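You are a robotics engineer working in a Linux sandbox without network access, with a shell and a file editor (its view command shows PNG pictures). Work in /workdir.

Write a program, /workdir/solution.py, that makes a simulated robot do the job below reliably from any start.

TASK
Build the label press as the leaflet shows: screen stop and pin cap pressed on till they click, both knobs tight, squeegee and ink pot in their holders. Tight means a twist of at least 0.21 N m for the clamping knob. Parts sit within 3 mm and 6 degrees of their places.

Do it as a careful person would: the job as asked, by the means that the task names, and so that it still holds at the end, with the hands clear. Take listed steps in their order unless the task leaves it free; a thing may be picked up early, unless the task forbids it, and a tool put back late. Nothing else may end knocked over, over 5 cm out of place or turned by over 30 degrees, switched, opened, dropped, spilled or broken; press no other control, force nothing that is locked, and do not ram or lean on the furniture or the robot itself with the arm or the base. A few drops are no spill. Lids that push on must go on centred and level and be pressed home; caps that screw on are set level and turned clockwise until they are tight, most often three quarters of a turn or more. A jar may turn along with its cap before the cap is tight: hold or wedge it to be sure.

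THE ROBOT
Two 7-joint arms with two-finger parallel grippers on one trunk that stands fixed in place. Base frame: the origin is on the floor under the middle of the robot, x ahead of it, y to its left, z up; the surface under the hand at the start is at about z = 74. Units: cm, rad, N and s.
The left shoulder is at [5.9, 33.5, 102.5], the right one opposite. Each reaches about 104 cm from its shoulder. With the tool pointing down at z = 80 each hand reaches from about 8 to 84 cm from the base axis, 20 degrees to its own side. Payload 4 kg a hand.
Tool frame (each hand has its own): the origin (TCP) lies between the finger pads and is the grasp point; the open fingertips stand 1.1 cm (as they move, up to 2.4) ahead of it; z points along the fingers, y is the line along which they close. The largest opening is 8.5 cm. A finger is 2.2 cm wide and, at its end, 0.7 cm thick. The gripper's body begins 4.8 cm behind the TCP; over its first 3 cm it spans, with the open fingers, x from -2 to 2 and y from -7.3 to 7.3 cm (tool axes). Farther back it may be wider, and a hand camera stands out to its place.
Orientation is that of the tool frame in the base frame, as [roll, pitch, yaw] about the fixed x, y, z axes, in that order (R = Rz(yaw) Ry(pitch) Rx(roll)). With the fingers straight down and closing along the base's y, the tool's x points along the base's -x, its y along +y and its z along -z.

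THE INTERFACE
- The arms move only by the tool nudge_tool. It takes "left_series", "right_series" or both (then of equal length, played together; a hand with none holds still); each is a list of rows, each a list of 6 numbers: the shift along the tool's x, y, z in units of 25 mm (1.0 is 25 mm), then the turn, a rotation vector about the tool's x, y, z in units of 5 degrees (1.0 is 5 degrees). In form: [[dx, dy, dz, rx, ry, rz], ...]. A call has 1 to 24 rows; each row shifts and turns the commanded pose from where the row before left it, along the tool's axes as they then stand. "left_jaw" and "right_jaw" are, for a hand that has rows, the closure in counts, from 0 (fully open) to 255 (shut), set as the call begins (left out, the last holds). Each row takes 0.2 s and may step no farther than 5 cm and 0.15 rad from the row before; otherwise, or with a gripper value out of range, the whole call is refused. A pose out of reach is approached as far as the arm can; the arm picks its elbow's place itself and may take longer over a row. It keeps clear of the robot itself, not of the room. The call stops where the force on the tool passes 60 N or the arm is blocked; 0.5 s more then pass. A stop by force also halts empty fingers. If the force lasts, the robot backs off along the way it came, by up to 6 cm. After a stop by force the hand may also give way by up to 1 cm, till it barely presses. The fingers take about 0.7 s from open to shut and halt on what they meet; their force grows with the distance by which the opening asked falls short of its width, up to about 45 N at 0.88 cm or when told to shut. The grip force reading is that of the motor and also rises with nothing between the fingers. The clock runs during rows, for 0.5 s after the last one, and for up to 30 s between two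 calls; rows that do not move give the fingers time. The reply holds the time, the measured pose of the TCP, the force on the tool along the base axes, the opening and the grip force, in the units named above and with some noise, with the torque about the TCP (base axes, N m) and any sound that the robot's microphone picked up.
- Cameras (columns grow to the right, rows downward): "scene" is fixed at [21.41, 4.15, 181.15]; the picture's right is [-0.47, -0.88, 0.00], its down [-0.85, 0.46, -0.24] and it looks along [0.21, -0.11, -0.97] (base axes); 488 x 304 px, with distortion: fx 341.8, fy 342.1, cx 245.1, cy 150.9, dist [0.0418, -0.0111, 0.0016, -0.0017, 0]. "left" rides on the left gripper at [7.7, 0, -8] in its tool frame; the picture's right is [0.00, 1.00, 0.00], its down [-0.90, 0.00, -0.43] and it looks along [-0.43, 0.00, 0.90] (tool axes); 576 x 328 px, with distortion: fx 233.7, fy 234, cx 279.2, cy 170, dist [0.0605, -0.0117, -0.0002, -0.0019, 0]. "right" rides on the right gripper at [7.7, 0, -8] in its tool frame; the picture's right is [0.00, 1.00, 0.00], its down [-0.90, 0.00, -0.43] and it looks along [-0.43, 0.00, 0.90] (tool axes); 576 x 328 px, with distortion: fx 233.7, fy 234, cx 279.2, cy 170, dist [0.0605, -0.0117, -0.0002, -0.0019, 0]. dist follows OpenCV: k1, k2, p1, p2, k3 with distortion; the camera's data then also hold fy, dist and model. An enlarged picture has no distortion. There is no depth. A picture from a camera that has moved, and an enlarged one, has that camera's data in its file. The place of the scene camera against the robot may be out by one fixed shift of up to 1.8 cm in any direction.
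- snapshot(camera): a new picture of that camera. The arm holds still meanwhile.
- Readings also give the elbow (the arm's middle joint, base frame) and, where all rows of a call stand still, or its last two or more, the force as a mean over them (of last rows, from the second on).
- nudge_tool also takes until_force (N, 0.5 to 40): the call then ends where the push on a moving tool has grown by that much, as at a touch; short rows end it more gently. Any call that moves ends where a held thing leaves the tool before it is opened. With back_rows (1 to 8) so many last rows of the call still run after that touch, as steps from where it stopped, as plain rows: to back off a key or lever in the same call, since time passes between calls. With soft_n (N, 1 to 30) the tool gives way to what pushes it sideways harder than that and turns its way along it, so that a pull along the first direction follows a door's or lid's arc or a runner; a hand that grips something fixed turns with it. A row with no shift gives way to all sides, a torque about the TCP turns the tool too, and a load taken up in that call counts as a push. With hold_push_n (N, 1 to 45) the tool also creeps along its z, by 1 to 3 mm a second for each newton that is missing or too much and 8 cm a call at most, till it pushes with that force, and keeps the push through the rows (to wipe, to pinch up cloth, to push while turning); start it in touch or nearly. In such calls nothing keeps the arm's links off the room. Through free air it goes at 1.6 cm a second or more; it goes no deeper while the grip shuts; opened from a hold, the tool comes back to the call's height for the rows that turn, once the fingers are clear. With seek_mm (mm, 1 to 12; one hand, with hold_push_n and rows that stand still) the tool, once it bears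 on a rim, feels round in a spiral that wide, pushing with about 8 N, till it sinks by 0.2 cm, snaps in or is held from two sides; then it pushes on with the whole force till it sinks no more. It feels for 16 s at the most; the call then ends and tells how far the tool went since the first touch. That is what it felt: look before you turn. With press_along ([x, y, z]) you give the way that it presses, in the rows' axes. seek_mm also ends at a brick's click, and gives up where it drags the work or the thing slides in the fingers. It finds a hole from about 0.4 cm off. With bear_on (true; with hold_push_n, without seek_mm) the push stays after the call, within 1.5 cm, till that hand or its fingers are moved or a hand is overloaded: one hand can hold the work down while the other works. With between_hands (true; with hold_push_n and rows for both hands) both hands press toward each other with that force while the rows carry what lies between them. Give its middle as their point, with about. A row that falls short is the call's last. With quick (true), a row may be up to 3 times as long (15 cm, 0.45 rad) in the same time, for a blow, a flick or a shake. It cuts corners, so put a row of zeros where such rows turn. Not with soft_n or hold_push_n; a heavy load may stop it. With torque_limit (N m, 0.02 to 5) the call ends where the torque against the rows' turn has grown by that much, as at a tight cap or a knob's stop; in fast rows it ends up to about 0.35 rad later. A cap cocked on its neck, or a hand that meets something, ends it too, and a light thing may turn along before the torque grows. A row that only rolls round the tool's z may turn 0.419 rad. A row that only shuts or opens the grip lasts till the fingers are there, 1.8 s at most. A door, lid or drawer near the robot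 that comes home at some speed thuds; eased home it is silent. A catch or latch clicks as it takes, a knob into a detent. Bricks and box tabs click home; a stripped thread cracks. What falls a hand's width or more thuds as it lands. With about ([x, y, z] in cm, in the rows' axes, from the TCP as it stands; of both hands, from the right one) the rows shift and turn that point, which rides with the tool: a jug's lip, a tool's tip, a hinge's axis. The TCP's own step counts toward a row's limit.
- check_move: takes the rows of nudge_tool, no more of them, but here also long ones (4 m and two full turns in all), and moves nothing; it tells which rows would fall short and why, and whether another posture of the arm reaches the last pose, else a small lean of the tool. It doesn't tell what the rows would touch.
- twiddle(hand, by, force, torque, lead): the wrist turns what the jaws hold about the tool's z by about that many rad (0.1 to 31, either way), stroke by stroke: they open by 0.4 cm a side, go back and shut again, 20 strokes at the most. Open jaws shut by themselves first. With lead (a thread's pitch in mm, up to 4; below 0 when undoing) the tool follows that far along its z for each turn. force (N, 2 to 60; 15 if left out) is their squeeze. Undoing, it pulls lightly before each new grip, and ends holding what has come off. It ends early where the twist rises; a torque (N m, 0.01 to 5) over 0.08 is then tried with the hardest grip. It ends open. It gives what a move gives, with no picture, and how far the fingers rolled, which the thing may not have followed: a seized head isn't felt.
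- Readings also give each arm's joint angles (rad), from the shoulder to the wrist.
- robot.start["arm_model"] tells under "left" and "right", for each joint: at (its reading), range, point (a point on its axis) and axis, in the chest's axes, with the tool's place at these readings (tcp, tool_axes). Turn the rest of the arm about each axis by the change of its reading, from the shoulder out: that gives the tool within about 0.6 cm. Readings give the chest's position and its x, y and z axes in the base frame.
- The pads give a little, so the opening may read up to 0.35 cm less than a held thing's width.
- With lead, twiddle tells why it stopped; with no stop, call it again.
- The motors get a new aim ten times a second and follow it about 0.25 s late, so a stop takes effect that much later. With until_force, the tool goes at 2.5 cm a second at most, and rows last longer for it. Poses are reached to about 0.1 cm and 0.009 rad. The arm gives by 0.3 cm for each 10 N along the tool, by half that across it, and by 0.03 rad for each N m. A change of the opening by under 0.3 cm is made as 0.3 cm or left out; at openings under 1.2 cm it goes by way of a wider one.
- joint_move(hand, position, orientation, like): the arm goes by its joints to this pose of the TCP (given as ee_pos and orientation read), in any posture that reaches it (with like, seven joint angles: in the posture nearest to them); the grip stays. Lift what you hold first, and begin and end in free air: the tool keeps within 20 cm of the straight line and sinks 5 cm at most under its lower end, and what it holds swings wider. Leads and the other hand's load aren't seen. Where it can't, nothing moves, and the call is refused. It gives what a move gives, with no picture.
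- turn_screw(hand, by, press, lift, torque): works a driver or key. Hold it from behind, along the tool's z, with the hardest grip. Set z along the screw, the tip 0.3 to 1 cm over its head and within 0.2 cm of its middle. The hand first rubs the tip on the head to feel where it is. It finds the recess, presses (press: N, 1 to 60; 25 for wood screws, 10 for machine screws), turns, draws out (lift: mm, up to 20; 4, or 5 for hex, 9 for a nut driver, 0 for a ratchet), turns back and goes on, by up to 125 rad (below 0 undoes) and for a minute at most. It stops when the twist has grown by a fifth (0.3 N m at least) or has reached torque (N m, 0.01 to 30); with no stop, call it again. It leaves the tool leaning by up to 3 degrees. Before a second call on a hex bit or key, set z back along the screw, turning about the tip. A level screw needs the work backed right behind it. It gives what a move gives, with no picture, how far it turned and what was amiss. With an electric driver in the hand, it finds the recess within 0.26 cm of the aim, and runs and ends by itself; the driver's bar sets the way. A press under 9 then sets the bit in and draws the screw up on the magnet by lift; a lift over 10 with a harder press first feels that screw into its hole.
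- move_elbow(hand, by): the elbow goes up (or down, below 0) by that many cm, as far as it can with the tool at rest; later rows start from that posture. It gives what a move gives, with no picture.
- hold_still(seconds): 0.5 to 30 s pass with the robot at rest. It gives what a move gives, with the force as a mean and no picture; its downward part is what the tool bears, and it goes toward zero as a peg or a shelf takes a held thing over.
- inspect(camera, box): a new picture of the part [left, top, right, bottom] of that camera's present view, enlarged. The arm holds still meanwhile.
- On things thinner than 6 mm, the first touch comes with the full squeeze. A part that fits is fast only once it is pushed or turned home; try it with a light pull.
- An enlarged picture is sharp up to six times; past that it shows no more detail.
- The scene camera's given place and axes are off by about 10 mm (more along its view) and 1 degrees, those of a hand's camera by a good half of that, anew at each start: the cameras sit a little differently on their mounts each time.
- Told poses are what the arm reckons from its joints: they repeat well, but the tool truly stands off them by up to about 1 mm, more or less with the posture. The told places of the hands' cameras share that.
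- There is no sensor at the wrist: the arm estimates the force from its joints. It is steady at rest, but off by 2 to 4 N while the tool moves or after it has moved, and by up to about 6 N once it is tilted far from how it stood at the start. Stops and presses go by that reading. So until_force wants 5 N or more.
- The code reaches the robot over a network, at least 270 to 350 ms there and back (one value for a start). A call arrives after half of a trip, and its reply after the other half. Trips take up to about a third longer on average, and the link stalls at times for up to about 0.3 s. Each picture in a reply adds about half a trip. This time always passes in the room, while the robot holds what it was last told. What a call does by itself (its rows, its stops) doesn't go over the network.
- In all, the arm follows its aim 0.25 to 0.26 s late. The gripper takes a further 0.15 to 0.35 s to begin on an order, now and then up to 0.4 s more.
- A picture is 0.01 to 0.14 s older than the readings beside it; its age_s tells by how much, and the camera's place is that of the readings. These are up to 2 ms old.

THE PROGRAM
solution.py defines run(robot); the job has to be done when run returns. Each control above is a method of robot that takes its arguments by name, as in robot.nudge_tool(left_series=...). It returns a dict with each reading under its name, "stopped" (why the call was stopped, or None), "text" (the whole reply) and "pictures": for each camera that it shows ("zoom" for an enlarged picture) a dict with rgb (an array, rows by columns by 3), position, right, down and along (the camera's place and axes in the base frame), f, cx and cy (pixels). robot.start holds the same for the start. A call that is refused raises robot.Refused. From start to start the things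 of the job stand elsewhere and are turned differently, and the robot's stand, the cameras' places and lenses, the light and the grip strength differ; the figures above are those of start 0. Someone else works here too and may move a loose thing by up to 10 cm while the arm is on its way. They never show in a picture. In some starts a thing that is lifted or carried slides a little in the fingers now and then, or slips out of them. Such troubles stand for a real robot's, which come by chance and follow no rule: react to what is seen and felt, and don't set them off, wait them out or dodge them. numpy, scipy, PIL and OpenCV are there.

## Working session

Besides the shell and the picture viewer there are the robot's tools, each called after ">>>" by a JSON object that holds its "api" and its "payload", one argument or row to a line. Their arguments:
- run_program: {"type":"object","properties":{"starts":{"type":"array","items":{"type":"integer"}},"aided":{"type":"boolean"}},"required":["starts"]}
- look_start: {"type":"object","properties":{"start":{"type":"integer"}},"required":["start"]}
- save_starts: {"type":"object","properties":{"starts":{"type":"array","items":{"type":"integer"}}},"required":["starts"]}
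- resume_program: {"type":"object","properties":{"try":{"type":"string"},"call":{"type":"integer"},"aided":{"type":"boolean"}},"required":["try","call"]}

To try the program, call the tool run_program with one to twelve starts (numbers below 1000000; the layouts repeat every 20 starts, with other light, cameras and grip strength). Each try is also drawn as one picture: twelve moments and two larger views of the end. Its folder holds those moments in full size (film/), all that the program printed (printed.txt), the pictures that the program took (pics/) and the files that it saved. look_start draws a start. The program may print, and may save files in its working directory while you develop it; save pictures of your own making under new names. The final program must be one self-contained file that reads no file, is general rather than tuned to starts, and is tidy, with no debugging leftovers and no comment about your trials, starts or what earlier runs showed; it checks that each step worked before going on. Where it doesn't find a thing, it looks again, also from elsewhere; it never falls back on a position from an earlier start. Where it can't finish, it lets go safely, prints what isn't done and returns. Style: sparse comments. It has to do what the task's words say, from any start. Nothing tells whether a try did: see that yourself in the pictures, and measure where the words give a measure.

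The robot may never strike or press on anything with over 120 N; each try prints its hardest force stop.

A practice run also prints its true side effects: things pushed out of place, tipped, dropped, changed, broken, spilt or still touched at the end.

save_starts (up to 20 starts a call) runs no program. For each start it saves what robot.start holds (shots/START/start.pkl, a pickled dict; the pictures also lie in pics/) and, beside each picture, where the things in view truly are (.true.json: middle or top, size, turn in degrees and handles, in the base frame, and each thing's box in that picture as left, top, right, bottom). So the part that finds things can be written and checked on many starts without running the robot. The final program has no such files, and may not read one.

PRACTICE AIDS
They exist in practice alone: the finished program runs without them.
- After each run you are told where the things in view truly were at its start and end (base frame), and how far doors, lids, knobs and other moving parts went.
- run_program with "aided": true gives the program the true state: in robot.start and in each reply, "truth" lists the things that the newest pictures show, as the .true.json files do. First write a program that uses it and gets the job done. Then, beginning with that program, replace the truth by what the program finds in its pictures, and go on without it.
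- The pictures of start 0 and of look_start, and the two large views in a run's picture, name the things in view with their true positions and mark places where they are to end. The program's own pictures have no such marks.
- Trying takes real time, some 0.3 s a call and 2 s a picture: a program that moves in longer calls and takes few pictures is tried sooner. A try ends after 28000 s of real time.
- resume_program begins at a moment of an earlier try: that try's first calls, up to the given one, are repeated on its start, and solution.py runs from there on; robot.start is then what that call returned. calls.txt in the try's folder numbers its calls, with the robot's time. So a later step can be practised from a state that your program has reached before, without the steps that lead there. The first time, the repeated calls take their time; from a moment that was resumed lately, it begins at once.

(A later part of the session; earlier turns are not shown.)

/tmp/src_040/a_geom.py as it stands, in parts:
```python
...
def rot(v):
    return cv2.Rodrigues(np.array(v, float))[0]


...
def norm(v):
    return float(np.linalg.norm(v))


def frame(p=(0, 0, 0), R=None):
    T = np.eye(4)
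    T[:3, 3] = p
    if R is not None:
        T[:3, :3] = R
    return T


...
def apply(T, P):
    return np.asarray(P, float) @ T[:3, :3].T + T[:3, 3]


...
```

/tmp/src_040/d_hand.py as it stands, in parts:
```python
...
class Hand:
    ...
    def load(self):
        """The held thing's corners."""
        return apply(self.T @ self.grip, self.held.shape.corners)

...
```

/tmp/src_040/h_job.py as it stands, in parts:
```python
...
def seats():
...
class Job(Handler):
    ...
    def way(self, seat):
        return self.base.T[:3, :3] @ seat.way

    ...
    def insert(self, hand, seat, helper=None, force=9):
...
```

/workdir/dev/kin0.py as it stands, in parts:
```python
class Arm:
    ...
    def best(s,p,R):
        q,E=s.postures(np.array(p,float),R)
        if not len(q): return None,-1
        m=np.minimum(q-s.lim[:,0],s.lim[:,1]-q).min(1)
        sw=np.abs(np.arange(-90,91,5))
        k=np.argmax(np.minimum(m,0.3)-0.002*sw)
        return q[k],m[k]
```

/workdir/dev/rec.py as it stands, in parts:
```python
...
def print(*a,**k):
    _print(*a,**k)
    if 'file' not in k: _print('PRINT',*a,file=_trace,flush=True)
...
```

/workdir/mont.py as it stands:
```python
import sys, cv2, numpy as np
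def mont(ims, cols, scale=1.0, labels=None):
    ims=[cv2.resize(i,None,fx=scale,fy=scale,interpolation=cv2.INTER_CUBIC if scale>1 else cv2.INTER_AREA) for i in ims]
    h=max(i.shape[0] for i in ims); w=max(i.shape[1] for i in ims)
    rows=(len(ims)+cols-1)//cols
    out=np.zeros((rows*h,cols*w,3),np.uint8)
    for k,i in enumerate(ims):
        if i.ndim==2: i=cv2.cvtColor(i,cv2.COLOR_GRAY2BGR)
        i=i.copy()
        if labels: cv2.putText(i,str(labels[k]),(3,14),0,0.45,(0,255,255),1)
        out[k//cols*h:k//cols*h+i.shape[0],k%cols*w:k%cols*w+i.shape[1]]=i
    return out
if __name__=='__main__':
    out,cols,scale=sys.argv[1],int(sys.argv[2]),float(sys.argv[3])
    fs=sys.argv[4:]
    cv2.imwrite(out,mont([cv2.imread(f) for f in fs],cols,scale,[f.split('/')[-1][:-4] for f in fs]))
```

View /workdir/runs/040_start711/film.png

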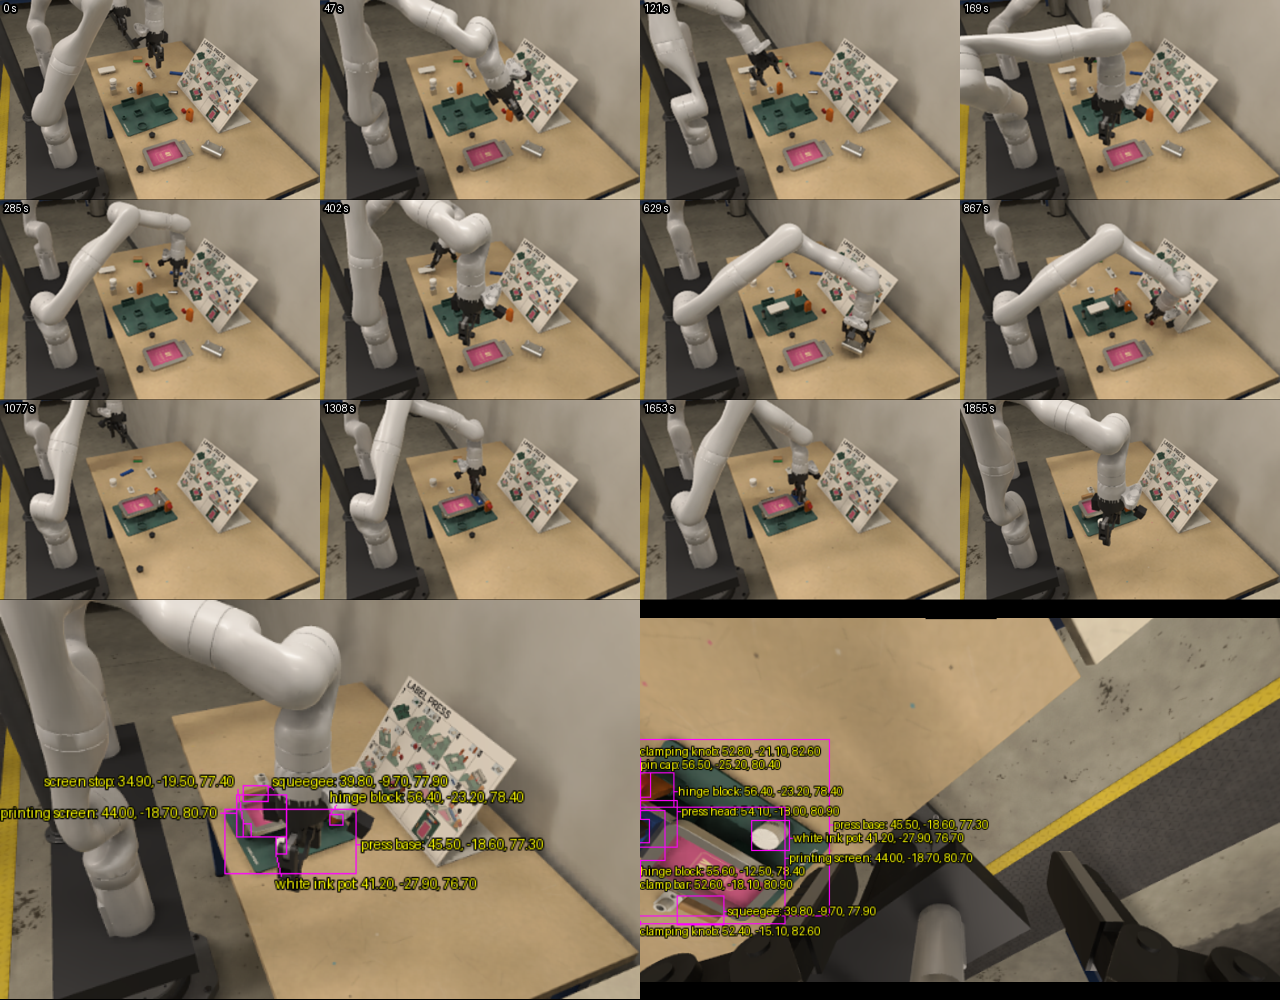

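```bash
cd /workdir && cat /tmp/pv.py; ls runs/040_start704/pics | wc -l; ls runs/040_start704/pics | head -8; ls runs/040_start704/pics | tail -8; ls runs/040_start704/film; cat runs/040_start704/pics/$(ls runs/040_start704/pics | grep json | tail -1) | head -40
```

```text
import glob,json,re,cv2,sys,os
sys.path.insert(0,'/workdir')
from mont import mont
d='/workdir/runs/'+sys.argv[1]; a,b,cols,scale=int(sys.argv[2]),int(sys.argv[3]),int(sys.argv[4]),float(sys.argv[5])
calls={int(l.split()[0]):l.split() for l in open(d+'/calls.txt') if l[0].isdigit()}
fs=sorted(glob.glob(d+'/pics/*.png'),key=lambda f:int(os.path.basename(f).split('_')[0]))[3:]
pc=[n for n,c in calls.items() if c[3] in('snapshot','inspect')]
sel=[(n,f) for n,f in zip(pc,fs) if a<=n<=b][:30]
print(' '.join(f"{n}:{json.load(open(f[:-3]+'json'))['position']}" for n,f in sel))
cv2.imwrite('/workdir/view/a.png',mont([cv2.imread(f) for n,f in sel],cols,scale,[f'{n} {calls[n][1]}' for n,f in sel]))
372
000_left.json
000_left.png
000_right.json
000_right.png
000_scene.json
000_scene.png
009_left.json
009_left.png
760_left.json
760_left.png
761_zoom.json
761_zoom.png
768_left.json
768_left.png
769_zoom.json
769_zoom.png
00_0s.png
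01_46s.png
02_107s.png
03_157s.png
04_239s.png
05_341s.png
06_470s.png
07_645s.png
08_885s.png
09_1077s.png
10_1272s.png
11_1439s.png
{"position": [39.43, -7.06, 99.16], "right": [-0.9996, 0.03, -0.0006], "down": [0.028, 0.9272, -0.3736], "along": [-0.0107, -0.3735, -0.9276], "f": 1100.2, "cx": 300.1, "cy": -148.9, "age_s": 0.079}
```

```bash
cd /workdir && cat > /tmp/hid.py <<'EOF'
import sys,glob,json,os,cv2,numpy as np
sys.path.insert(0,'/workdir'); import solution as S
from mont import mont
ims=[];labs=[]
for l in open('/tmp/end040.txt'):
    st,rest=l.split(' ',1)
    if st not in sys.argv[1:]: continue
    b=np.array(rest.split(';')[0].split()[1:],float)
    B=S.frame((b[0],b[1],b[2]-3.3),S.rot(S.Z*np.radians(b[3])))
    fs=sorted(glob.glob(f'runs/040_start{st}/pics/*_zoom.png'),key=lambda f:int(os.path.basename(f).split('_')[0]))
    for kind in (S.STOP,S.POST,S.PLATEN):
        seat=[s for s in S.seats() if s.kind is kind][0]
        c=S.apply(B@seat.place,kind.shape.corners); best=None
        for f in fs:
            j=json.load(open(f[:-3]+'json')); R=np.array([j['right'],j['down'],j['along']])
            q=(c-j['position'])@R.T
            if q[:,2].min()<5: continue
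            uv=q[:,:2]/q[:,2:]*j['f']+(j['cx'],j['cy'])
            m=uv.mean(0); h,w=cv2.imread(f).shape[:2] if abs(m[0]-288)<400 and abs(m[1]-200)<400 else (0,0)
            if not(uv.min()>0 and uv[:,0].max()<w and uv[:,1].max()<h): continue
            size=np.ptp(uv,axis=0).max()/max(h,w)
            if size>0.22 and np.linalg.norm(m-(w/2,h/2))<0.12*w: best=(f,uv)
        if best:
            im=cv2.imread(best[0]); cv2.polylines(im,[cv2.convexHull(best[1].astype(np.int32))],True,(0,255,255),1)
            s=300/max(im.shape[:2]); im=cv2.resize(im,None,fx=s,fy=s); pad=np.zeros((300,300,3),np.uint8); pad[:im.shape[0],:im.shape[1]]=im
            ims.append(pad); labs.append(f"{st} {kind.name[-6:]} {os.path.basename(best[0])[:3]}")
cv2.imwrite('view/a.png',mont(ims,6,0.8,labs)); print(len(ims))
EOF
python3 /tmp/hid.py 704 709 718 719 700 707 712 716
```

```text
24
```

View /workdir/view/a.png

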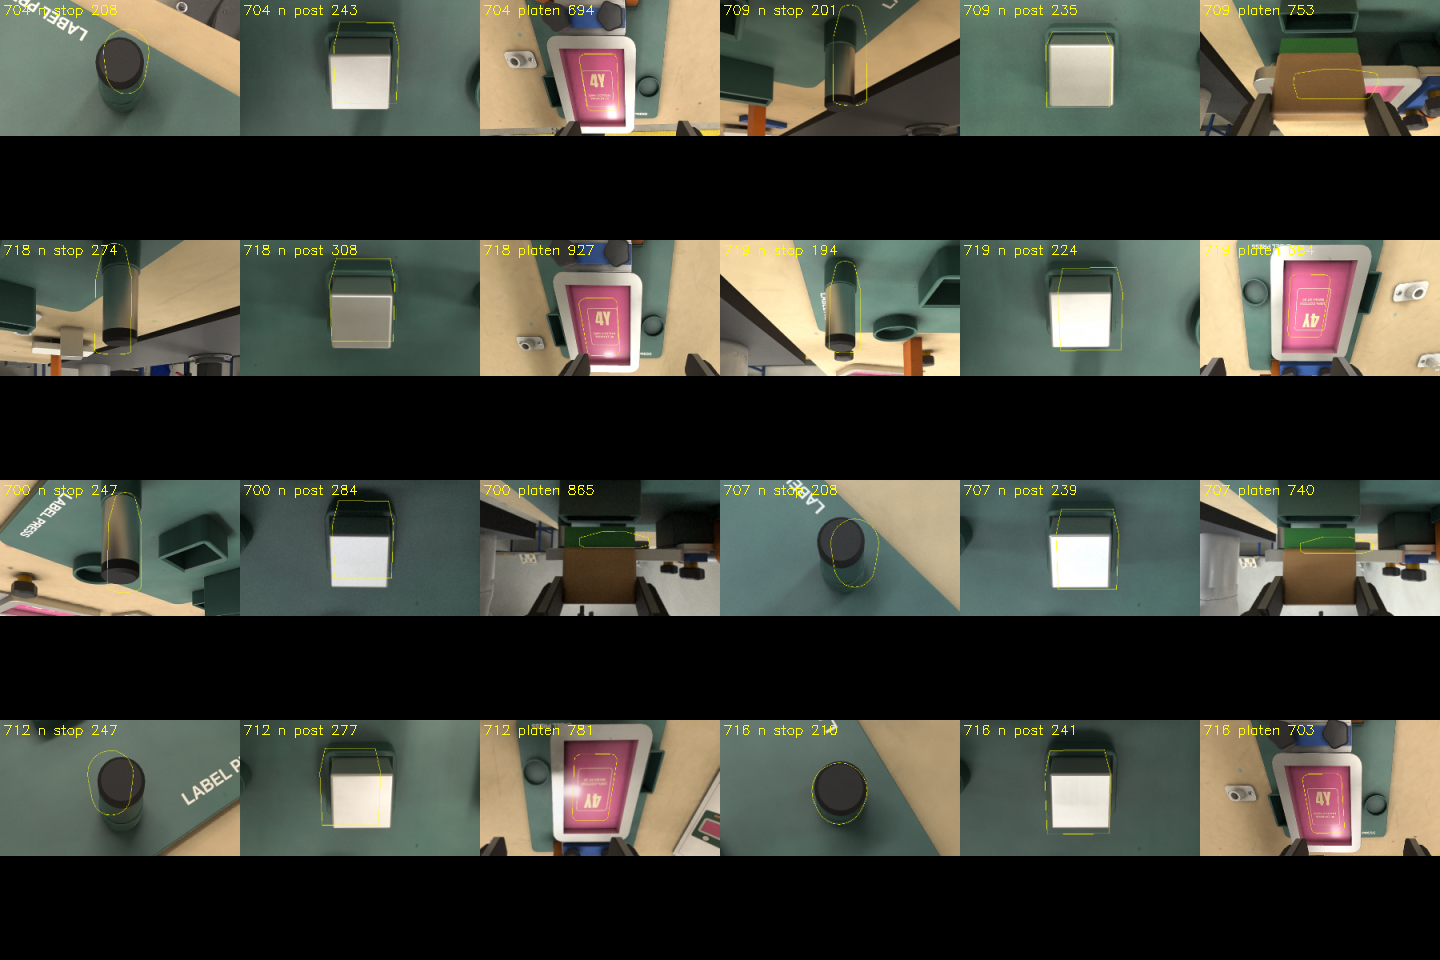

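```bash
cd /workdir && sed -e 's/for kind in (S.STOP,S.POST,S.PLATEN):/fs=[f for f in fs if int(os.path.basename(f)[:3])<0.5*int(os.path.basename(fs[-1])[:3])]\n    for kind in (S.PLATEN,):/' -e 's/np.zeros((300,300,3)/np.zeros((172,300,3)/' -e 's/mont(ims,6,0.8,labs)/mont(ims,4,1.0,labs)/' /tmp/hid.py > /tmp/hid2.py && python3 /tmp/hid2.py 704 709 718 719 700 707 712 716; cat runs/040_start711/printed.txt; cat runs/040_start718/printed.txt; grep -c . runs/040_start711/calls.txt; cut -d' ' -f4- runs/040_start711/calls.txt | sort | uniq -c | sort -rn | head
```

```text
7
the screen stop slipped out of the fingers
the pin cap lies otherwise than was thought
the pin cap does not click
the pin cap lies otherwise than was thought
the fingers missed the knob
the ink pot slipped out of the fingers
The press is built.
the fingers missed the screen stop
The press is built.
961
    407 nudge_tool
    267 check_move
    146 inspect
     78 snapshot
     33 joint_move
     22 move_elbow
      8 twiddle
```

View /workdir/view/a.png

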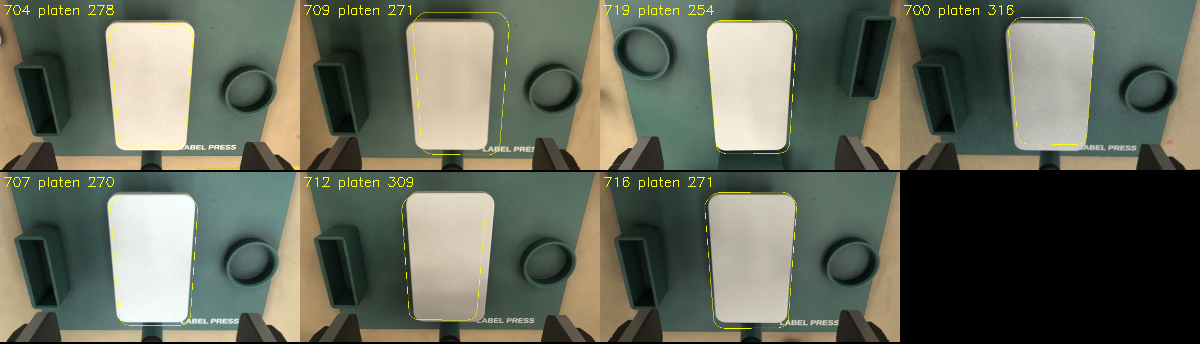

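```bash
cd /workdir && python3 /tmp/pv.py 040_start718 175 330 6 0.42 | cut -c1-900
```

```text
176:[19.51, -10.99, 96.54] 184:[23.99, -16.33, 97.59] 188:[25.01, -6.77, 95.57] 197:[24.03, -15.03, 94.75] 203:[24.1, -15.08, 94.79] 208:[40.22, -32.12, 81.01] 209:[40.22, -32.12, 81.01] 211:[40.42, -32.17, 79.64] 212:[40.42, -32.16, 79.53] 220:[40.47, -32.44, 80.89] 221:[40.47, -32.44, 80.87] 223:[40.53, -30.87, 76.82] 224:[40.53, -30.87, 76.82] 226:[40.74, -31.38, 77.43] 227:[40.74, -31.38, 77.44] 237:[40.56, -31.23, 82.28] 238:[40.56, -31.23, 82.28] 247:[30.95, -8.35, 93.51] 253:[31.18, -8.08, 93.47] 257:[41.55, -28.36, 91.2] 258:[41.55, -28.36, 91.2] 260:[41.49, -28.52, 89.74] 261:[41.49, -28.51, 89.75] 269:[41.12, -28.28, 94.23] 270:[41.12, -28.28, 94.23] 279:[19.03, 4.86, 91.55] 285:[19.01, 4.73, 91.72] 291:[48.88, -20.9, 91.44] 292:[48.88, -20.91, 91.43] 294:[49.04, -20.88, 90.2]
```

View /workdir/view/a.png

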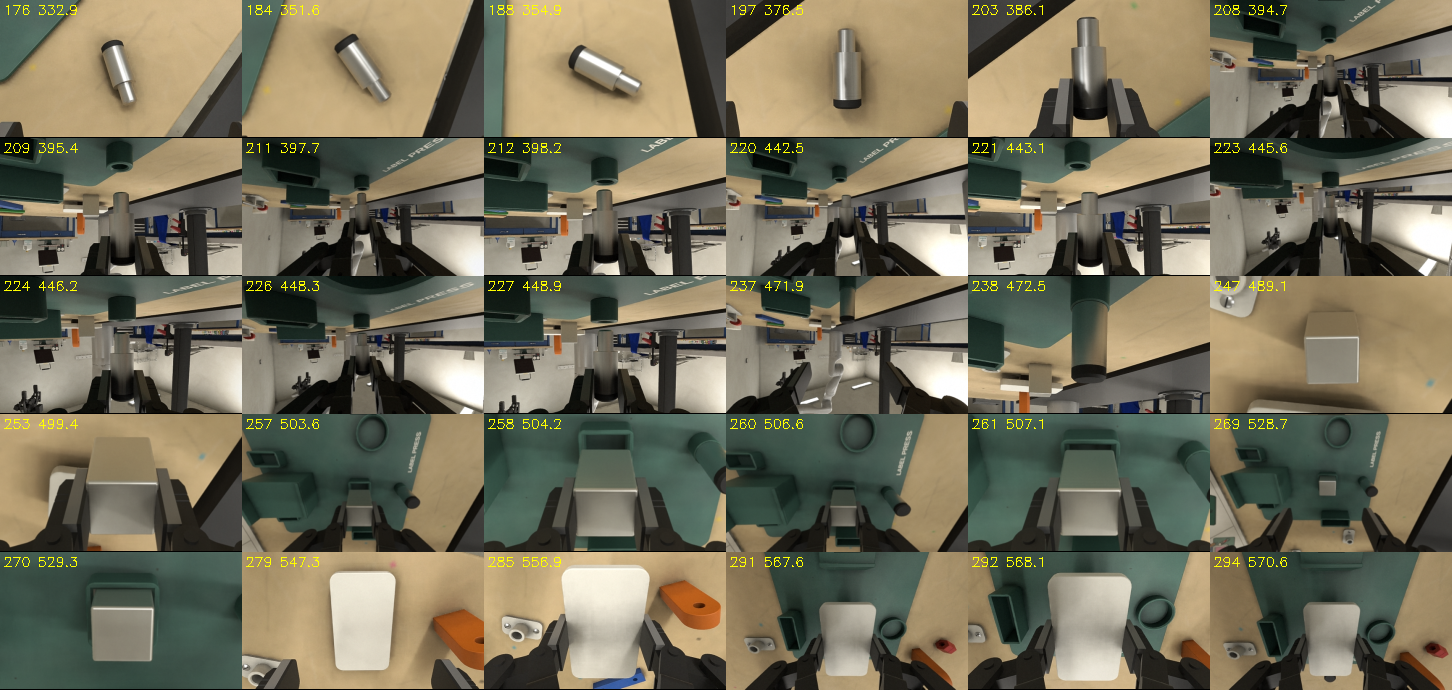

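```bash
cd /workdir && python3 /tmp/pv.py 040_start718 120 176 7 0.36 | cut -c1-900; cp view/a.png view/b.png; python3 /tmp/pv.py 040_start718 296 345 7 0.36 | cut -c1-200; cp view/a.png view/c.png;  python3 - <<'EOF'
import cv2,numpy as np
a,b=cv2.imread('/workdir/view/b.png'),cv2.imread('/workdir/view/c.png')
w=max(a.shape[1],b.shape[1]); p=lambda x:np.pad(x,((0,8),(0,w-x.shape[1]),(0,0)))
cv2.imwrite('/workdir/view/a.png',np.r_[p(a),p(b)])
EOF
```

```text
121:[54.0, -20.22, 115.94] 122:[54.0, -20.22, 115.92] 123:[54.0, -20.22, 115.92] 128:[53.88, -55.19, 115.98] 129:[53.89, -55.19, 115.99] 134:[29.87, -58.02, 116.01] 135:[29.87, -58.01, 116.01] 136:[29.87, -58.01, 116.01] 141:[29.9, -19.99, 115.98] 142:[29.91, -19.99, 115.98] 152:[36.96, -13.48, 86.88] 164:[24.8, -7.79, 107.97] 165:[24.8, -7.79, 107.98] 169:[28.11, -26.36, 94.99] 176:[19.51, -10.99, 96.54]
302:[49.18, -20.81, 95.37] 303:[49.18, -20.81, 95.37] 310:[17.52, 11.21, 95.49] 316:[17.85, 11.46, 95.44] 322:[54.89, -23.08, 93.17] 323:[54.89, -23.08, 93.16] 325:[55.08, -23.3, 91.86] 326:[55.08, -2
```

View /workdir/view/a.png

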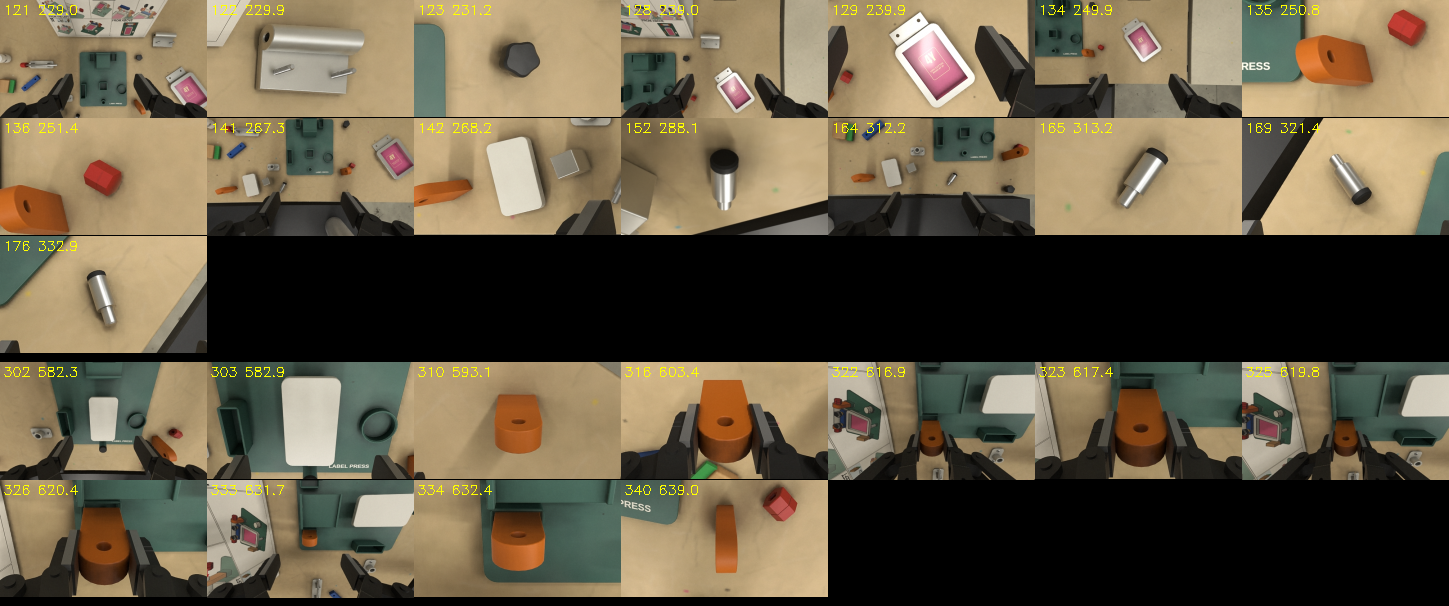

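```bash
cd /workdir && python3 - <<'EOF'
import numpy as np,glob
for f in sorted(glob.glob('/tmp/end0*.txt')):
    out=[]
    for l in open(f):
        st,rest=l.split(' ',1); P={p.split()[0]:np.array(p.split()[1:],float) for p in rest.split(';')}
        if 'pin' in P and 'cap' in P: out.append('%s:%.2f'%(st,np.linalg.norm(P['pin'][:3]-P['cap'][:3])))
    print(f,' '.join(out))
EOF
cat res.sh; cat /tmp/cp.py; grep -n "snaps" src/d_hand.py src/f_scene.py src/g_move.py; cat dev/rec.py | head -70
```

```text
/tmp/end037.txt 504:7.70 509:7.70 510:7.80 511:7.72 515:7.70 517:7.80 518:7.70 519:7.76 500:7.75 507:7.65 512:7.76 516:7.80
/tmp/end040.txt 704:7.70 709:7.70 710:7.80 711:7.72 715:7.90 718:7.70 719:7.74 700:7.65 707:7.75 712:7.77 716:7.70 717:7.70
#!/bin/bash
# res.sh [extra files]: resumes from whichever saved state fits robot.start
cd /workdir; echo "RESUME=True" > /tmp/resume.py; ./build.sh dev /tmp/resume.py "$@"
import sys,re
d='/workdir/runs/'+sys.argv[1]; L=open(d+'/trace.txt').read().split('\n')
i=next(i for i,l in enumerate(L) if l.startswith('plan '+sys.argv[2]))
k=max(j for j in range(i) if L[j].startswith('CHECKPOINT')); n=int(L[k].split()[1])
m=max(j for j in range(k) if re.match(r' *# \d+ [\d.]+ ',L[j])); a,t=re.match(r' *# (\d+) ([\d.]+) ',L[m]).groups()
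C=[l.split() for l in open(d+'/calls.txt') if l[0].isdigit()]
c=next(int(c[0]) for c in C if abs(float(c[1])-float(t))<0.06)
print(sys.argv[1],'checkpoint',n,'last move',a,'= call',c,'-> resume',n+c-int(a))
src/d_hand.py:206:            return self.take_in(self.job.call("snapshot", camera=self.name)["pictures"][self.name])
src/f_scene.py:17:        self.level, self.snaps, self.surveyed = TABLE, 0, False
src/f_scene.py:22:        self.snaps += ("snap" in str(reply.get("heard"))) - ("pop" in str(reply.get("heard")))


# ---- development recorder
import pickle as _pickle, time as _time, traceback as _tb
np.set_printoptions(precision=3,suppress=True,linewidth=200)
_trace=open('trace.txt','w'); _job=[None]; _rec=[None]
import re as _re
def note(*a):
    print(_re.sub(r' +',' ',_re.sub(r'np.float(64|32)\(([^)]*)\)|array',r'\2',' '.join(map(str,a)))),file=_trace,flush=True)
class Rec:
    def __init__(s,robot):
        s._r=robot; s.start=robot.start; s.Refused=robot.Refused; s.log=[('start',{},s._strip(robot.start))]; s.n=0; s.t0=_time.time(); s.wait=0; s.now=robot.start['t']; s.marks={}
    def _strip(s,rep):
        rep=dict(rep)
        rep['pictures']={c:{**p,'rgb':cv2.imencode('.png',p['rgb'])[1]} for c,p in rep.get('pictures',{}).items()}
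        return rep
    def __getattr__(s,name):
        f=getattr(s._r,name)
        def g(**kw):
            t=_time.time()
            try: rep=f(**kw)
            except s.Refused as e:
                s.log.append((name,kw,str(e))); note('   # REFUSED',name,e); raise
            s.wait+=_time.time()-t
            s.n+=1; s.log.append((name,kw,s._strip(rep))); s.now=rep.get('t',s.now)
            show(s.n,name,kw,rep)
            j=_job[0]
            if j is not None and name in('inspect','snapshot'):
                s.marks[len(s.log)-1]=dict(n=s.n,things=[(t.name,t.T.copy(),t.fitted) for t in j.things],fix={h.name:h.fix.copy() for h in j.hands},tint={h.name:h.tint for h in j.hands},offset={h.name:h.offset.copy() for h in j.hands},held={h.name:(h.held.name,h.grip.copy()) for h in j.hands if h.held},mount={h.name:h.mount for h in j.hands},level=j.level,top=j.top)
            return rep
        return g
    def save(s):
        _pickle.dump(s.log,open('log.pkl','wb')); _pickle.dump(s.marks,open('marks.pkl','wb')); print('# real %.0f s, waiting %.0f s; robot %.0f s'%(_time.time()-s.t0,s.wait,s.now))
def show(n,name,kw,rep):
    if name=='check_move':
        if 'short' in rep['text']: note('   #',n,'check',rep['text'][:260])
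        return
    if name in('inspect','snapshot'): note('   #',n,name[:4],kw.get('camera'),kw.get('box','')); return
    hs=[h for h in('left','right') if h+'_series' in kw or kw.get('hand')==h]
    o={k:(np.round(v,2).tolist() if not isinstance(v,(str,bool)) else v) for k,v in kw.items() if 'series' not in k and k not in('hand','like','position','orientation')}
    known=('t:','left_','right_','chest','left joints','right joints')
    extra=[l for l in rep['text'].split('\n') if not l.startswith(known)]
    extra=[_re.sub(r'; the commanded pose now lies.*','',_re.sub(r'(left|right) joints allow.*','',l)).replace('the force on the tool changed by as much as was asked','TOUCH') for l in extra]
    note('   #',n,rep['t'],name[:5],*[f"{h[0]}{len(kw.get(h+'_series',[]))} {rep[h+'_ee_pos']} F{rep[h+'_force']} w{rep[h+'_opening']}" for h in hs],o or '',' | '.join(extra)[:400])
import os as _os
_named={}
def _names(robot):
    d={'robot':robot}
    for k,v in list(globals().items()):
        if isinstance(v,Kind): d['K'+k]=v; d['S'+k]=v.shape
        if isinstance(v,type) and v.__module__==Kind.__module__: d['C'+v.__name__]=v
    return d
class _P(_pickle.Pickler):
    def persistent_id(s,o): return s.ids.get(id(o))
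class _U(_pickle.Unpickler):
    def persistent_load(s,k): return s.names[k]
def checkpoint(job):
    r=_rec[0]; note('CHECKPOINT',r.n)
    with open('state_%d.pkl'%r.n,'wb') as f:
        p=_P(f); p.ids={id(v):k for k,v in _names(job.robot).items()}
        firsts=[h.first for h in job.hands]
        for h in job.hands: h.first=None
        p.dump(job)
        for h,v in zip(job.hands,firsts): h.first=v
def _peek(robot,path):
    u=_U(open(path,'rb')); u.names=_names(robot); return u.load()
def _load(robot,path):
    u=_U(open(path,'rb')); u.names=_names(robot); job=u.load(); job.state.update(robot.start); _job[0]=job
    
    for h in job.hands: h.mean=h.told; h.usual=getattr(h,'usual',np.zeros(3))
```

```bash
cd /workdir && awk '{printf "%s:%s:%s ", $1, int($2), substr($4,1,3)} NR%14==0{print ""}' runs/040_start715/calls.txt | sed -n 28,44p | cut -c1-220
```

```text
379:637:che 380:637:sna 381:637:ins 382:639:nud 383:640:sna 384:640:ins 385:642:nud 386:643:nud 387:644:nud 388:646:nud 389:647:nud 390:648:nud 391:651:nud 392:652:nud 
393:653:nud 394:655:nud 395:656:nud 396:656:sna 397:657:ins 398:658:che 399:662:nud 400:662:che 401:662:che 402:670:joi 403:670:che 404:672:nud 405:672:che 406:673:ins 
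407:674:nud 408:677:nud 409:679:nud 410:680:nud 411:682:nud 412:682:ins 413:683:che 414:685:nud 415:685:che 416:686:sna 417:686:ins 418:688:nud 419:690:nud 420:690:che 
421:698:joi 422:699:che 423:700:nud 424:700:sna 425:701:ins 426:701:sna 427:702:ins 428:704:nud 429:705:sna 430:705:ins 431:706:sna 432:706:ins 433:708:nud 434:709:nud 
435:714:nud 436:720:nud 437:720:che 438:720:che 439:721:che 440:722:nud 441:730:joi 442:730:che 443:731:nud 444:733:nud 445:734:nud 446:735:nud 447:737:nud 448:737:sna 
449:738:ins 450:738:che 451:743:nud 452:744:che 453:748:joi 454:748:che 455:749:nud 456:750:sna 457:750:ins 458:751:che 459:751:che 460:754:nud 461:756:mov 462:756:sna 
463:757:ins 464:757:che 465:758:che 466:766:nud 467:766:sna 468:766:ins 469:768:che 470:768:che 471:768:che 472:772:nud 473:772:che 474:772:ins 475:774:nud 476:776:nud 
477:778:nud 478:780:nud 479:781:nud 480:781:ins 481:782:che 482:783:nud 483:784:che 484:784:che 485:792:joi 486:792:che 487:794:nud 488:794:che 489:797:nud 490:797:sna 
491:798:ins 492:799:nud 493:800:sna 494:800:ins 495:801:nud 496:804:nud 497:822:nud 498:823:nud 499:826:nud 500:828:nud 501:830:nud 502:833:nud 503:835:nud 504:838:nud 
505:840:nud 506:841:nud 507:843:nud 508:844:nud 509:845:nud 510:847:nud 511:848:nud 512:850:nud 513:851:nud 514:852:nud 515:853:nud 516:855:nud 517:855:che 518:860:nud 
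519:862:nud 520:862:sna 521:862:ins 522:863:che 523:863:che 524:867:nud 525:867:sna 526:867:ins 527:868:che 528:868:che 529:871:nud 530:874:mov 531:874:sna 532:874:ins 
533:875:che 534:875:che 535:881:nud 536:883:mov 537:884:sna 538:884:ins 539:885:che 540:888:nud 541:889:che 542:894:joi 543:894:che 544:896:nud 545:896:sna 546:896:ins 
547:897:che 548:897:che 549:901:nud 550:902:sna 551:902:ins 552:903:che 553:908:nud 554:909:che 555:912:joi 556:912:che 557:913:nud 558:914:sna 559:914:ins 560:915:che 
561:915:che 562:918:nud 563:920:mov 564:920:sna 565:921:ins 566:921:che 567:922:che 568:925:nud 569:925:sna 570:926:ins 571:927:che 572:927:che 573:927:che 574:930:nud 
575:930:che 576:931:ins 577:933:nud 578:935:nud 579:936:nud 580:938:nud 581:939:nud 582:939:ins 583:940:che 584:944:nud 585:944:che 586:944:sna 587:945:ins 588:947:nud 
589:947:sna 590:948:ins 591:950:nud 592:952:nud 593:958:nud 594:959:nud 595:960:nud 596:962:nud 597:963:nud 598:964:nud 599:965:sna 600:965:ins 601:966:che 602:966:che 
603:969:nud 604:970:che 605:970:sna 606:970:ins 607:971:che 608:972:che 609:972:che 610:976:nud 611:976:che 612:976:ins 613:978:nud 614:980:nud 615:982:nud 616:983:nud 
```

```bash
cd /workdir && python3 /tmp/pv.py 040_start715 472 570 6 0.42 | cut -c1-100; for s in 704 709 710 711 715 718 719 700 707 712 716 717; do echo -n "$s longest nudge runs: "; awk '{ if ($4=="nudge_tool") {n++; if (n==1) a=$1} else { if (n>=10) printf "%s+%d ", a, n; n=0 } } END {print ""}' runs/040_start$s/calls.txt; done
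```

```text
474:[49.1, -49.14, 89.69] 480:[48.95, -48.9, 89.45] 490:[49.75, -43.42, 87.98] 491:[49.75, -43.42, 8
704 longest nudge runs: 324+11 427+12 
709 longest nudge runs: 326+12 432+13 
710 longest nudge runs: 329+11 435+12 
711 longest nudge runs: 386+11 494+19 557+13 
715 longest nudge runs: 385+11 495+22 
718 longest nudge runs: 383+11 436+23 528+12 
719 longest nudge runs: 303+11 406+12 
700 longest nudge runs: 364+11 490+12 
707 longest nudge runs: 321+11 423+13 
712 longest nudge runs: 358+11 460+12 682+10 
716 longest nudge runs: 319+11 424+12 
717 longest nudge runs: 380+11 490+14 
```

View /workdir/view/a.png

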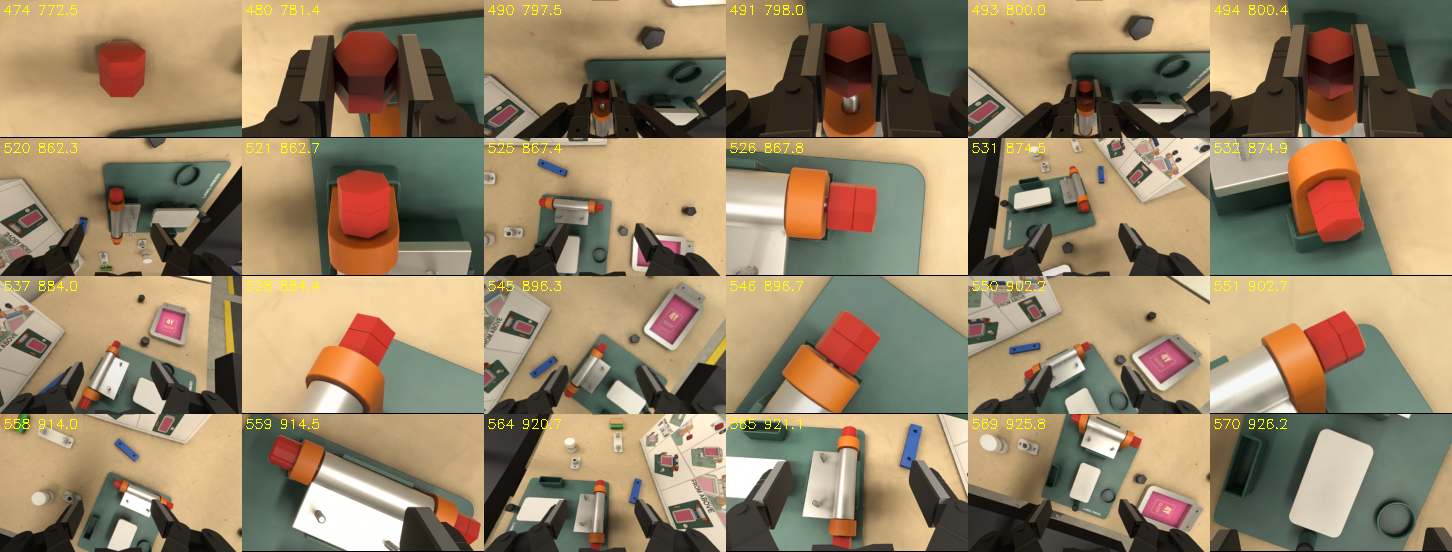

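```bash
cd /workdir && awk '$1>=494 && $1<=519 {printf "%s:%.1f(%s) ", $1, $2-p, substr($4,1,3)} {p=$2} END {print ""}' runs/040_start715/calls.txt; awk '$1>=426 && $1<=441 {printf "%s:%.1f(%s) ", $1, $2-p, substr($4,1,3)} {p=$2} END {print ""}' runs/040_start704/calls.txt;  awk '$1>=493 && $1<=514 {printf "%s:%.1f(%s) ", $1, $2-p, substr($4,1,3)} {p=$2} END {print ""}' runs/040_start711/calls.txt; sed -n '/    def push/,/    def picture/p' src/d_hand.py; grep -n "CAP = \|PIN = " -A4 src/b_models.py; grep -h "snap\|heard" runs/039_*/trace.txt | grep -v snaps | grep -i "heard\|sound" | cut -c1-260 | head -8
```

```text
494:0.4(ins) 495:1.5(nud) 496:2.8(nud) 497:17.5(nud) 498:1.4(nud) 499:2.4(nud) 500:2.4(nud) 501:2.4(nud) 502:2.4(nud) 503:2.4(nud) 504:2.4(nud) 505:2.4(nud) 506:1.3(nud) 507:1.4(nud) 508:1.4(nud) 509:1.4(nud) 510:1.8(nud) 511:1.0(nud) 512:1.4(nud) 513:1.1(nud) 514:1.2(nud) 515:1.2(nud) 516:1.4(nud) 517:0.3(che) 518:4.9(nud) 519:1.8(nud) 
426:0.6(ins) 427:1.6(nud) 428:2.7(nud) 429:1.5(nud) 430:2.5(nud) 431:2.6(nud) 432:1.5(nud) 433:1.6(nud) 434:1.5(nud) 435:1.3(nud) 436:1.3(nud) 437:1.1(nud) 438:1.5(nud) 439:0.4(che) 440:4.7(nud) 441:1.9(nud) 
493:0.6(ins) 494:1.8(nud) 495:3.1(nud) 496:5.1(nud) 497:1.5(nud) 498:2.5(nud) 499:2.5(nud) 500:2.4(nud) 501:2.5(nud) 502:2.5(nud) 503:2.4(nud) 504:2.5(nud) 505:1.5(nud) 506:1.4(nud) 507:1.4(nud) 508:1.5(nud) 509:2.3(nud) 510:2.0(nud) 511:1.4(nud) 512:2.5(nud) 513:0.5(che) 514:4.8(nud) 
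    def push(self, T, force, step=0.25):
        """Moves on to T, slowly, till the push has grown by force."""
        reply = self.line(T, max(step, norm(gap(self.T, T)[:3]) / 22), until_force=force)
        self.check()
        return reply

    def bear(self, way, force, rows=3, **options):
        """Presses along the way with this force."""
        reply = self.play([[0.0] * 6] * rows, hold_push_n=force, press_along=(way @ self.T[:3, :3]).tolist(), **options)
        self.check()
        return reply

    def at(self, T, within=0.6):
        d = gap(self.T, T)
        return norm(d[:3]) < within and norm(d[3:]) < within * 0.05

    def can_follow(self, poses):
        keep = np.unique(np.linspace(0, len(poses) - 1, min(24, len(poses))).round().astype(int))
        rows = rows_through([self.T] + [poses[k] for k in keep])
        return "fall short" not in self.robot.check_move(**{f"{self.name}_series": rows})["text"]

    def can_reach(self, T):
        """Whether the robot has any posture for this pose."""
        text = self.robot.check_move(**{f"{self.name}_series": rows_through([self.T, *swing(self.T, T, step=25, turn=0.5)])})["text"]
        return "fall short" not in text or "another posture" in text

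    def roll_room(self, poses):
        """How near the last joint would come to its end along the poses."""
        q = self.arm.postures(np.array([self.T, *poses]))[0][:, 0]
        wrist = np.unwrap(q[:, 6] + np.cos(np.minimum(q[:, 5], math.pi / 2)) * np.unwrap(q[:, 4]))
        now = self.reading("joint angles")
        end = now[6] + math.cos(min(abs(now[5]), math.pi / 2)) * now[4] + wrist[-1] - wrist[0]
        return self.arm.limits[6, 1] - abs(end)

    def skin(self, T, width, every=2):
        P = np.vstack(hand_points(round(width, 1)))[::every]
        if self.held:
            P = np.r_[P, apply(self.grip, self.held.shape.corners)]
        return apply(T, P)

    def hull(self):
        """A tree of points on the whole arm as it stands."""
        joints = self.arm.shoulder, self.reading("elbow"), self.T[:3, 3] - self.T[:3, 2] * self.arm.tool
        ball = unit(box_points((-1, -1, -1), (1, 1, 1), 0.7)) * 5.2
        links = [P + ball for A, B in zip(joints, joints[1:]) for P in np.linspace(A, B, 14)]
        return cKDTree(np.vstack([self.skin(self.T, self.opening, 1), *links]))

    def routes(self, T, width):
        """Ways to T over everything on the table and round the other arm, simplest first."""
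        A, job = self.T, self.job
        other = job.other(self).hull()

        def apart(P):
            return other.query(self.skin(P, width), distance_upper_bound=6)[0].min()

        least = min(4.5, apart(A) - 0.7, apart(T) - 0.7)
        lift = max(TABLE + 9.0 - self.skin(P, width)[:, 2].min() + P[2, 3] for P in (A, *swing(A, T, step=20, turn=0.4)))
        middle = (A[:3, 3] + T[:3, 3]) / 2 - self.arm.shoulder
        detours = [None] + [self.arm.shoulder[:2] + unit(middle[:2]) * r for r in (45, 35)]
        asides = (0,) if job.other(self).parked else (0, 12, 22)
        for extra, aside, via, lap in itertools.product((0, 3, 7, 14), asides, detours, (0, 1)):
            B, C = (shifted(P, Z * max(0, lift + extra - P[2, 3])) for P in (A, T))
            near = [norm(P[:3, 3] - job.other(self).T[:3, 3]) < 45 for P in (A, T)]
            E, F = (shifted(P, Y * self.side * aside * k) for P, k in zip((B, C), near))
            bend = np.zeros(3) if via is None else np.r_[via - (E[:2, 3] + F[:2, 3]) / 2, 0]
            length = norm(F[:3, 3] - E[:3, 3]) + 1e-3
            cruise = swing(E, F, lap, step=4.8 * length / (length + 3.2 * norm(bend)))
            cruise = [shifted(P, bend * math.sin(math.pi * (k + 1) / len(cruise))) for k, P in enumerate(cruise)]
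            if len(cruise) > 70 or self.roll_room(cruise) < -0.35:
                continue
            up, out, back, down = (swing(P, Q) if norm(gap(P, Q)) > 0.05 else [] for P, Q in ((A, B), (B, E), (F, C), (C, T)))
            route = up + out + cruise + back + down
            if (all(job.clearance(self.skin(P, width), 1.2, [self.held]) >= 1.2 for P in (out + cruise + back)[:-1])
                    and all(apart(P) >= least for P in route)):
                yield route

    def travel(self, T, jaw=None, then=(), alone=True):
        """Carries the tool to T, in a posture from which the poses in then can be reached."""
        onward = [P for A, B in zip([T, *then], then) for P in swing(A, B)]
        if alone:
            self.job.make_way(self)
        self.parked, self.offset = False, frame(self.usual)
        # High up the shoulder is near its dead point, and straight moves wind the arm up.
        high = not self.held and self.T[2, 3] > ALOFT - 1
        if high or not self.glide(T, jaw, onward) or (self.wound > 1.8 and not self.held):
            self.reposture(T)
            if not self.glide(T, jaw, onward):
                raise Trouble(f"the {self.name} arm can't get there")
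        if alone and 0.7 < self.wound < 1.5:
            self.lift_elbow(0.7)
        if not self.at(T) or (onward and not self.can_follow(onward)):
            raise Trouble(f"the {self.name} arm can't get there")

    @property
    def wound(self):
        return abs(self.reading("joint angles")[2])

    def lift_elbow(self, share):
        rise = share * (self.arm.elbow_top(self.T) - self.reading("elbow")[2])
        if rise > 0.5:
            self.check(self.job.call("move_elbow", hand=self.name, by=rise))

    def glide(self, T, jaw, onward):
        for route in itertools.islice(self.routes(T, max(self.opening, jaw or 0)), 4):
            if self.can_follow(route + onward):
                self.check(self.play(rows_through([self.T, *route]), jaw))
                if not self.at(T):
                    self.check(self.line(T))
                return True
        return False

    def reposture(self, T):
        """Goes by the joints, elbow up, to somewhere over T."""
        inward = np.r_[self.arm.shoulder[:2] - T[:2, 3], 0]
        aloft = [shifted(T, Z * max(0, ALOFT - T[2, 3]) * k + inward * pull)
                 for k, pull in ((1, 0), (1, 0.12), (0.6, 0), (1, 0.25), (1, -0.3))]
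        choices = [(P, q) for P, cost, q in zip(aloft, *self.arm.ease(aloft))
                   if cost < np.inf and self.job.clearance(self.skin(P, OPEN), 4, [self.held]) >= 4][:2]
        out = self.T[:3, 3] - self.arm.shoulder
        hub = frame([*(self.arm.shoulder[:2] + unit(out[:2]) * 36), ALOFT + 6], self.T[:3, :3])
        for start in (shifted(self.T, Z * max(0, ALOFT - self.T[2, 3])), hub):
            if choices and not self.at(start, 1.5):
                self.check(self.line(start))
            for P, q in choices:
                try:
                    self.check(self.job.call("joint_move", hand=self.name, position=P[:3, 3].tolist(), like=q.tolist(),
                                             orientation=Rotation.from_matrix(P[:3, :3]).as_euler("xyz").tolist()))
                except self.robot.Refused:
                    continue
                return self.reckon([])

    def check(self, reply=None):
        if self.held and self.opening < self.width - 0.45:
            raise Dropped(f"the {self.held.name} slipped out of the fingers")
        if reply and reply["stopped"]:
            raise Trouble(f"the {self.name} arm was stopped: {reply['stopped']}")
        return reply

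    def looking(self, point, distance, azimuth, tilt, roll=0.0):
        """The tool's pose for a view of the point, tilted from straight down toward the azimuth."""
        R = rot(Z * azimuth) @ rot(-Y * tilt) @ np.c_[-Y, -X, -Z] @ rot(Z * roll)
        return frame(point - R[:, 2] * distance, R) @ inv(self.mount)
183:PIN = Kind("hinge pin", pin_shape(), unit([-0.056, 0, 1]), turns(X, 24), [((-1.35, 0, 0), Y, 2.2, 1.0, 0.25)],
184-           [((x, 0, 0), Y, 0.8, 0.5, 0.25) for x in (2, 5, 8.5)])
185:CAP = Kind("pin cap", cap_shape(), Z, turns(X, 6), [((1.45, 0, 0), Y, 2.3, 0.8, 0.05), ((1.45, 0, 0), Z, 2.0, 0.8, 0.05)],
186-           [((1.1, 0, 0), X, 2.1, 0.8, 0.05)])
187-SCREEN = Kind("screen", screen_shape(), Z, [np.eye(4)],
188-              [((0, 5.8, 0.9), Y, 1.6, 0.3, 0.3)] + [((x, -0.5, 0.9), X, 1.6, 0.6, 0.6) for x in (-5.2, 5.2)],
189-              [((0, -9.2, 0.9), Y, 1.6, 0.6, 0.6)] + [((x, y, 0.9), X, 1.6, 0.6, 0.6) for x in (-5.2, 5.2) for y in (-5, 3)])
 # 171 306.1 nudge r6 [41.38, -18.1, 79.17] F[-4.3, -1.8, 13.6] w1.89 {'hold_push_n': 22, 'press_along': [0.87, 0.0, 0.5]} heard: snap
 # 465 754.0 nudge l8 [62.11, -9.19, 82.52] F[-3.0, 10.8, 3.0] w0.0 r8 [60.05, -27.2, 82.3] F[0.1, -8.9, -1.9] w2.31 heard: snap
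 # 185 340.2 nudge l6 [28.3, -18.8, 79.75] F[0.0, 5.3, 20.6] w1.88 {'hold_push_n': 22, 'press_along': [0.87, 0.0, 0.5]} heard: snap
 # 480 772.0 nudge l8 [48.18, -9.71, 82.42] F[-0.1, 14.9, 7.4] w0.0 r8 [47.99, -28.31, 82.35] F[-2.5, -14.0, -2.5] w2.32 heard: snap | stops so far: 1
 # 169 313.9 nudge l6 [59.81, -21.36, 79.22] F[-6.8, -2.2, 16.3] w1.88 {'hold_push_n': 22, 'press_along': [0.86, -0.0, 0.5]} heard: snap
 # 479 763.5 nudge l8 [38.18, -14.95, 82.18] F[0.8, 10.7, -1.2] w2.32 r8 [38.86, -32.19, 82.87] F[0.2, -13.2, 1.3] w0.0 heard: snap
 # 187 326.3 nudge l6 [65.54, -15.02, 80.11] F[-11.1, 5.1, 19.8] w1.87 {'hold_push_n': 22, 'press_along': [-0.68, -0.0, 0.73]} heard: snap
 # 480 770.6 nudge l8 [44.21, -11.32, 82.27] F[-4.8, 14.7, 3.3] w2.27 r8 [46.34, -29.22, 82.54] F[-2.2, -11.1, 1.9] w0.0 heard: snap
```

```bash
cd /workdir && cat > solution.py <<'EOF'
import numpy as np
from scipy.spatial.transform import Rotation as Ro
def run(robot):
    st=dict(robot.start); way=np.array([0.0175,1.0,0])
    def show(tag,r):
        st.update(r)
        tr={t['name']:t.get('middle') for t in r.get('truth',[]) if any(k in t['name'] for k in('pin','base'))}
        print(tag,r['t'],'R',r['right_ee_pos'],r['right_force'],r['right_opening'],'L',r['left_ee_pos'],r['left_force'],r.get('heard'),r['stopped'],tr)
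    def R(h): return Ro.from_euler('xyz',st[h+'_orientation']).as_matrix()
    def sq(by):
        n=max(1,round(abs(by)/0.05)) if by>0 else 3
        kw={h+'_series':[[*(s*way@R(h)*by/n/2.5).tolist(),0,0,0]]*n for h,s in(('right',1),('left',-1))}
        show('sq%.2f'%by,robot.nudge_tool(**kw))
    show('start',robot.start); print(R('right').round(2),R('left').round(2))
    for _ in range(7): sq(0.4)
    show('pic',robot.snapshot(camera='right'))
    robot.snapshot(camera='left'); robot.snapshot(camera='scene')
EOF
```

```text
(no output)
```

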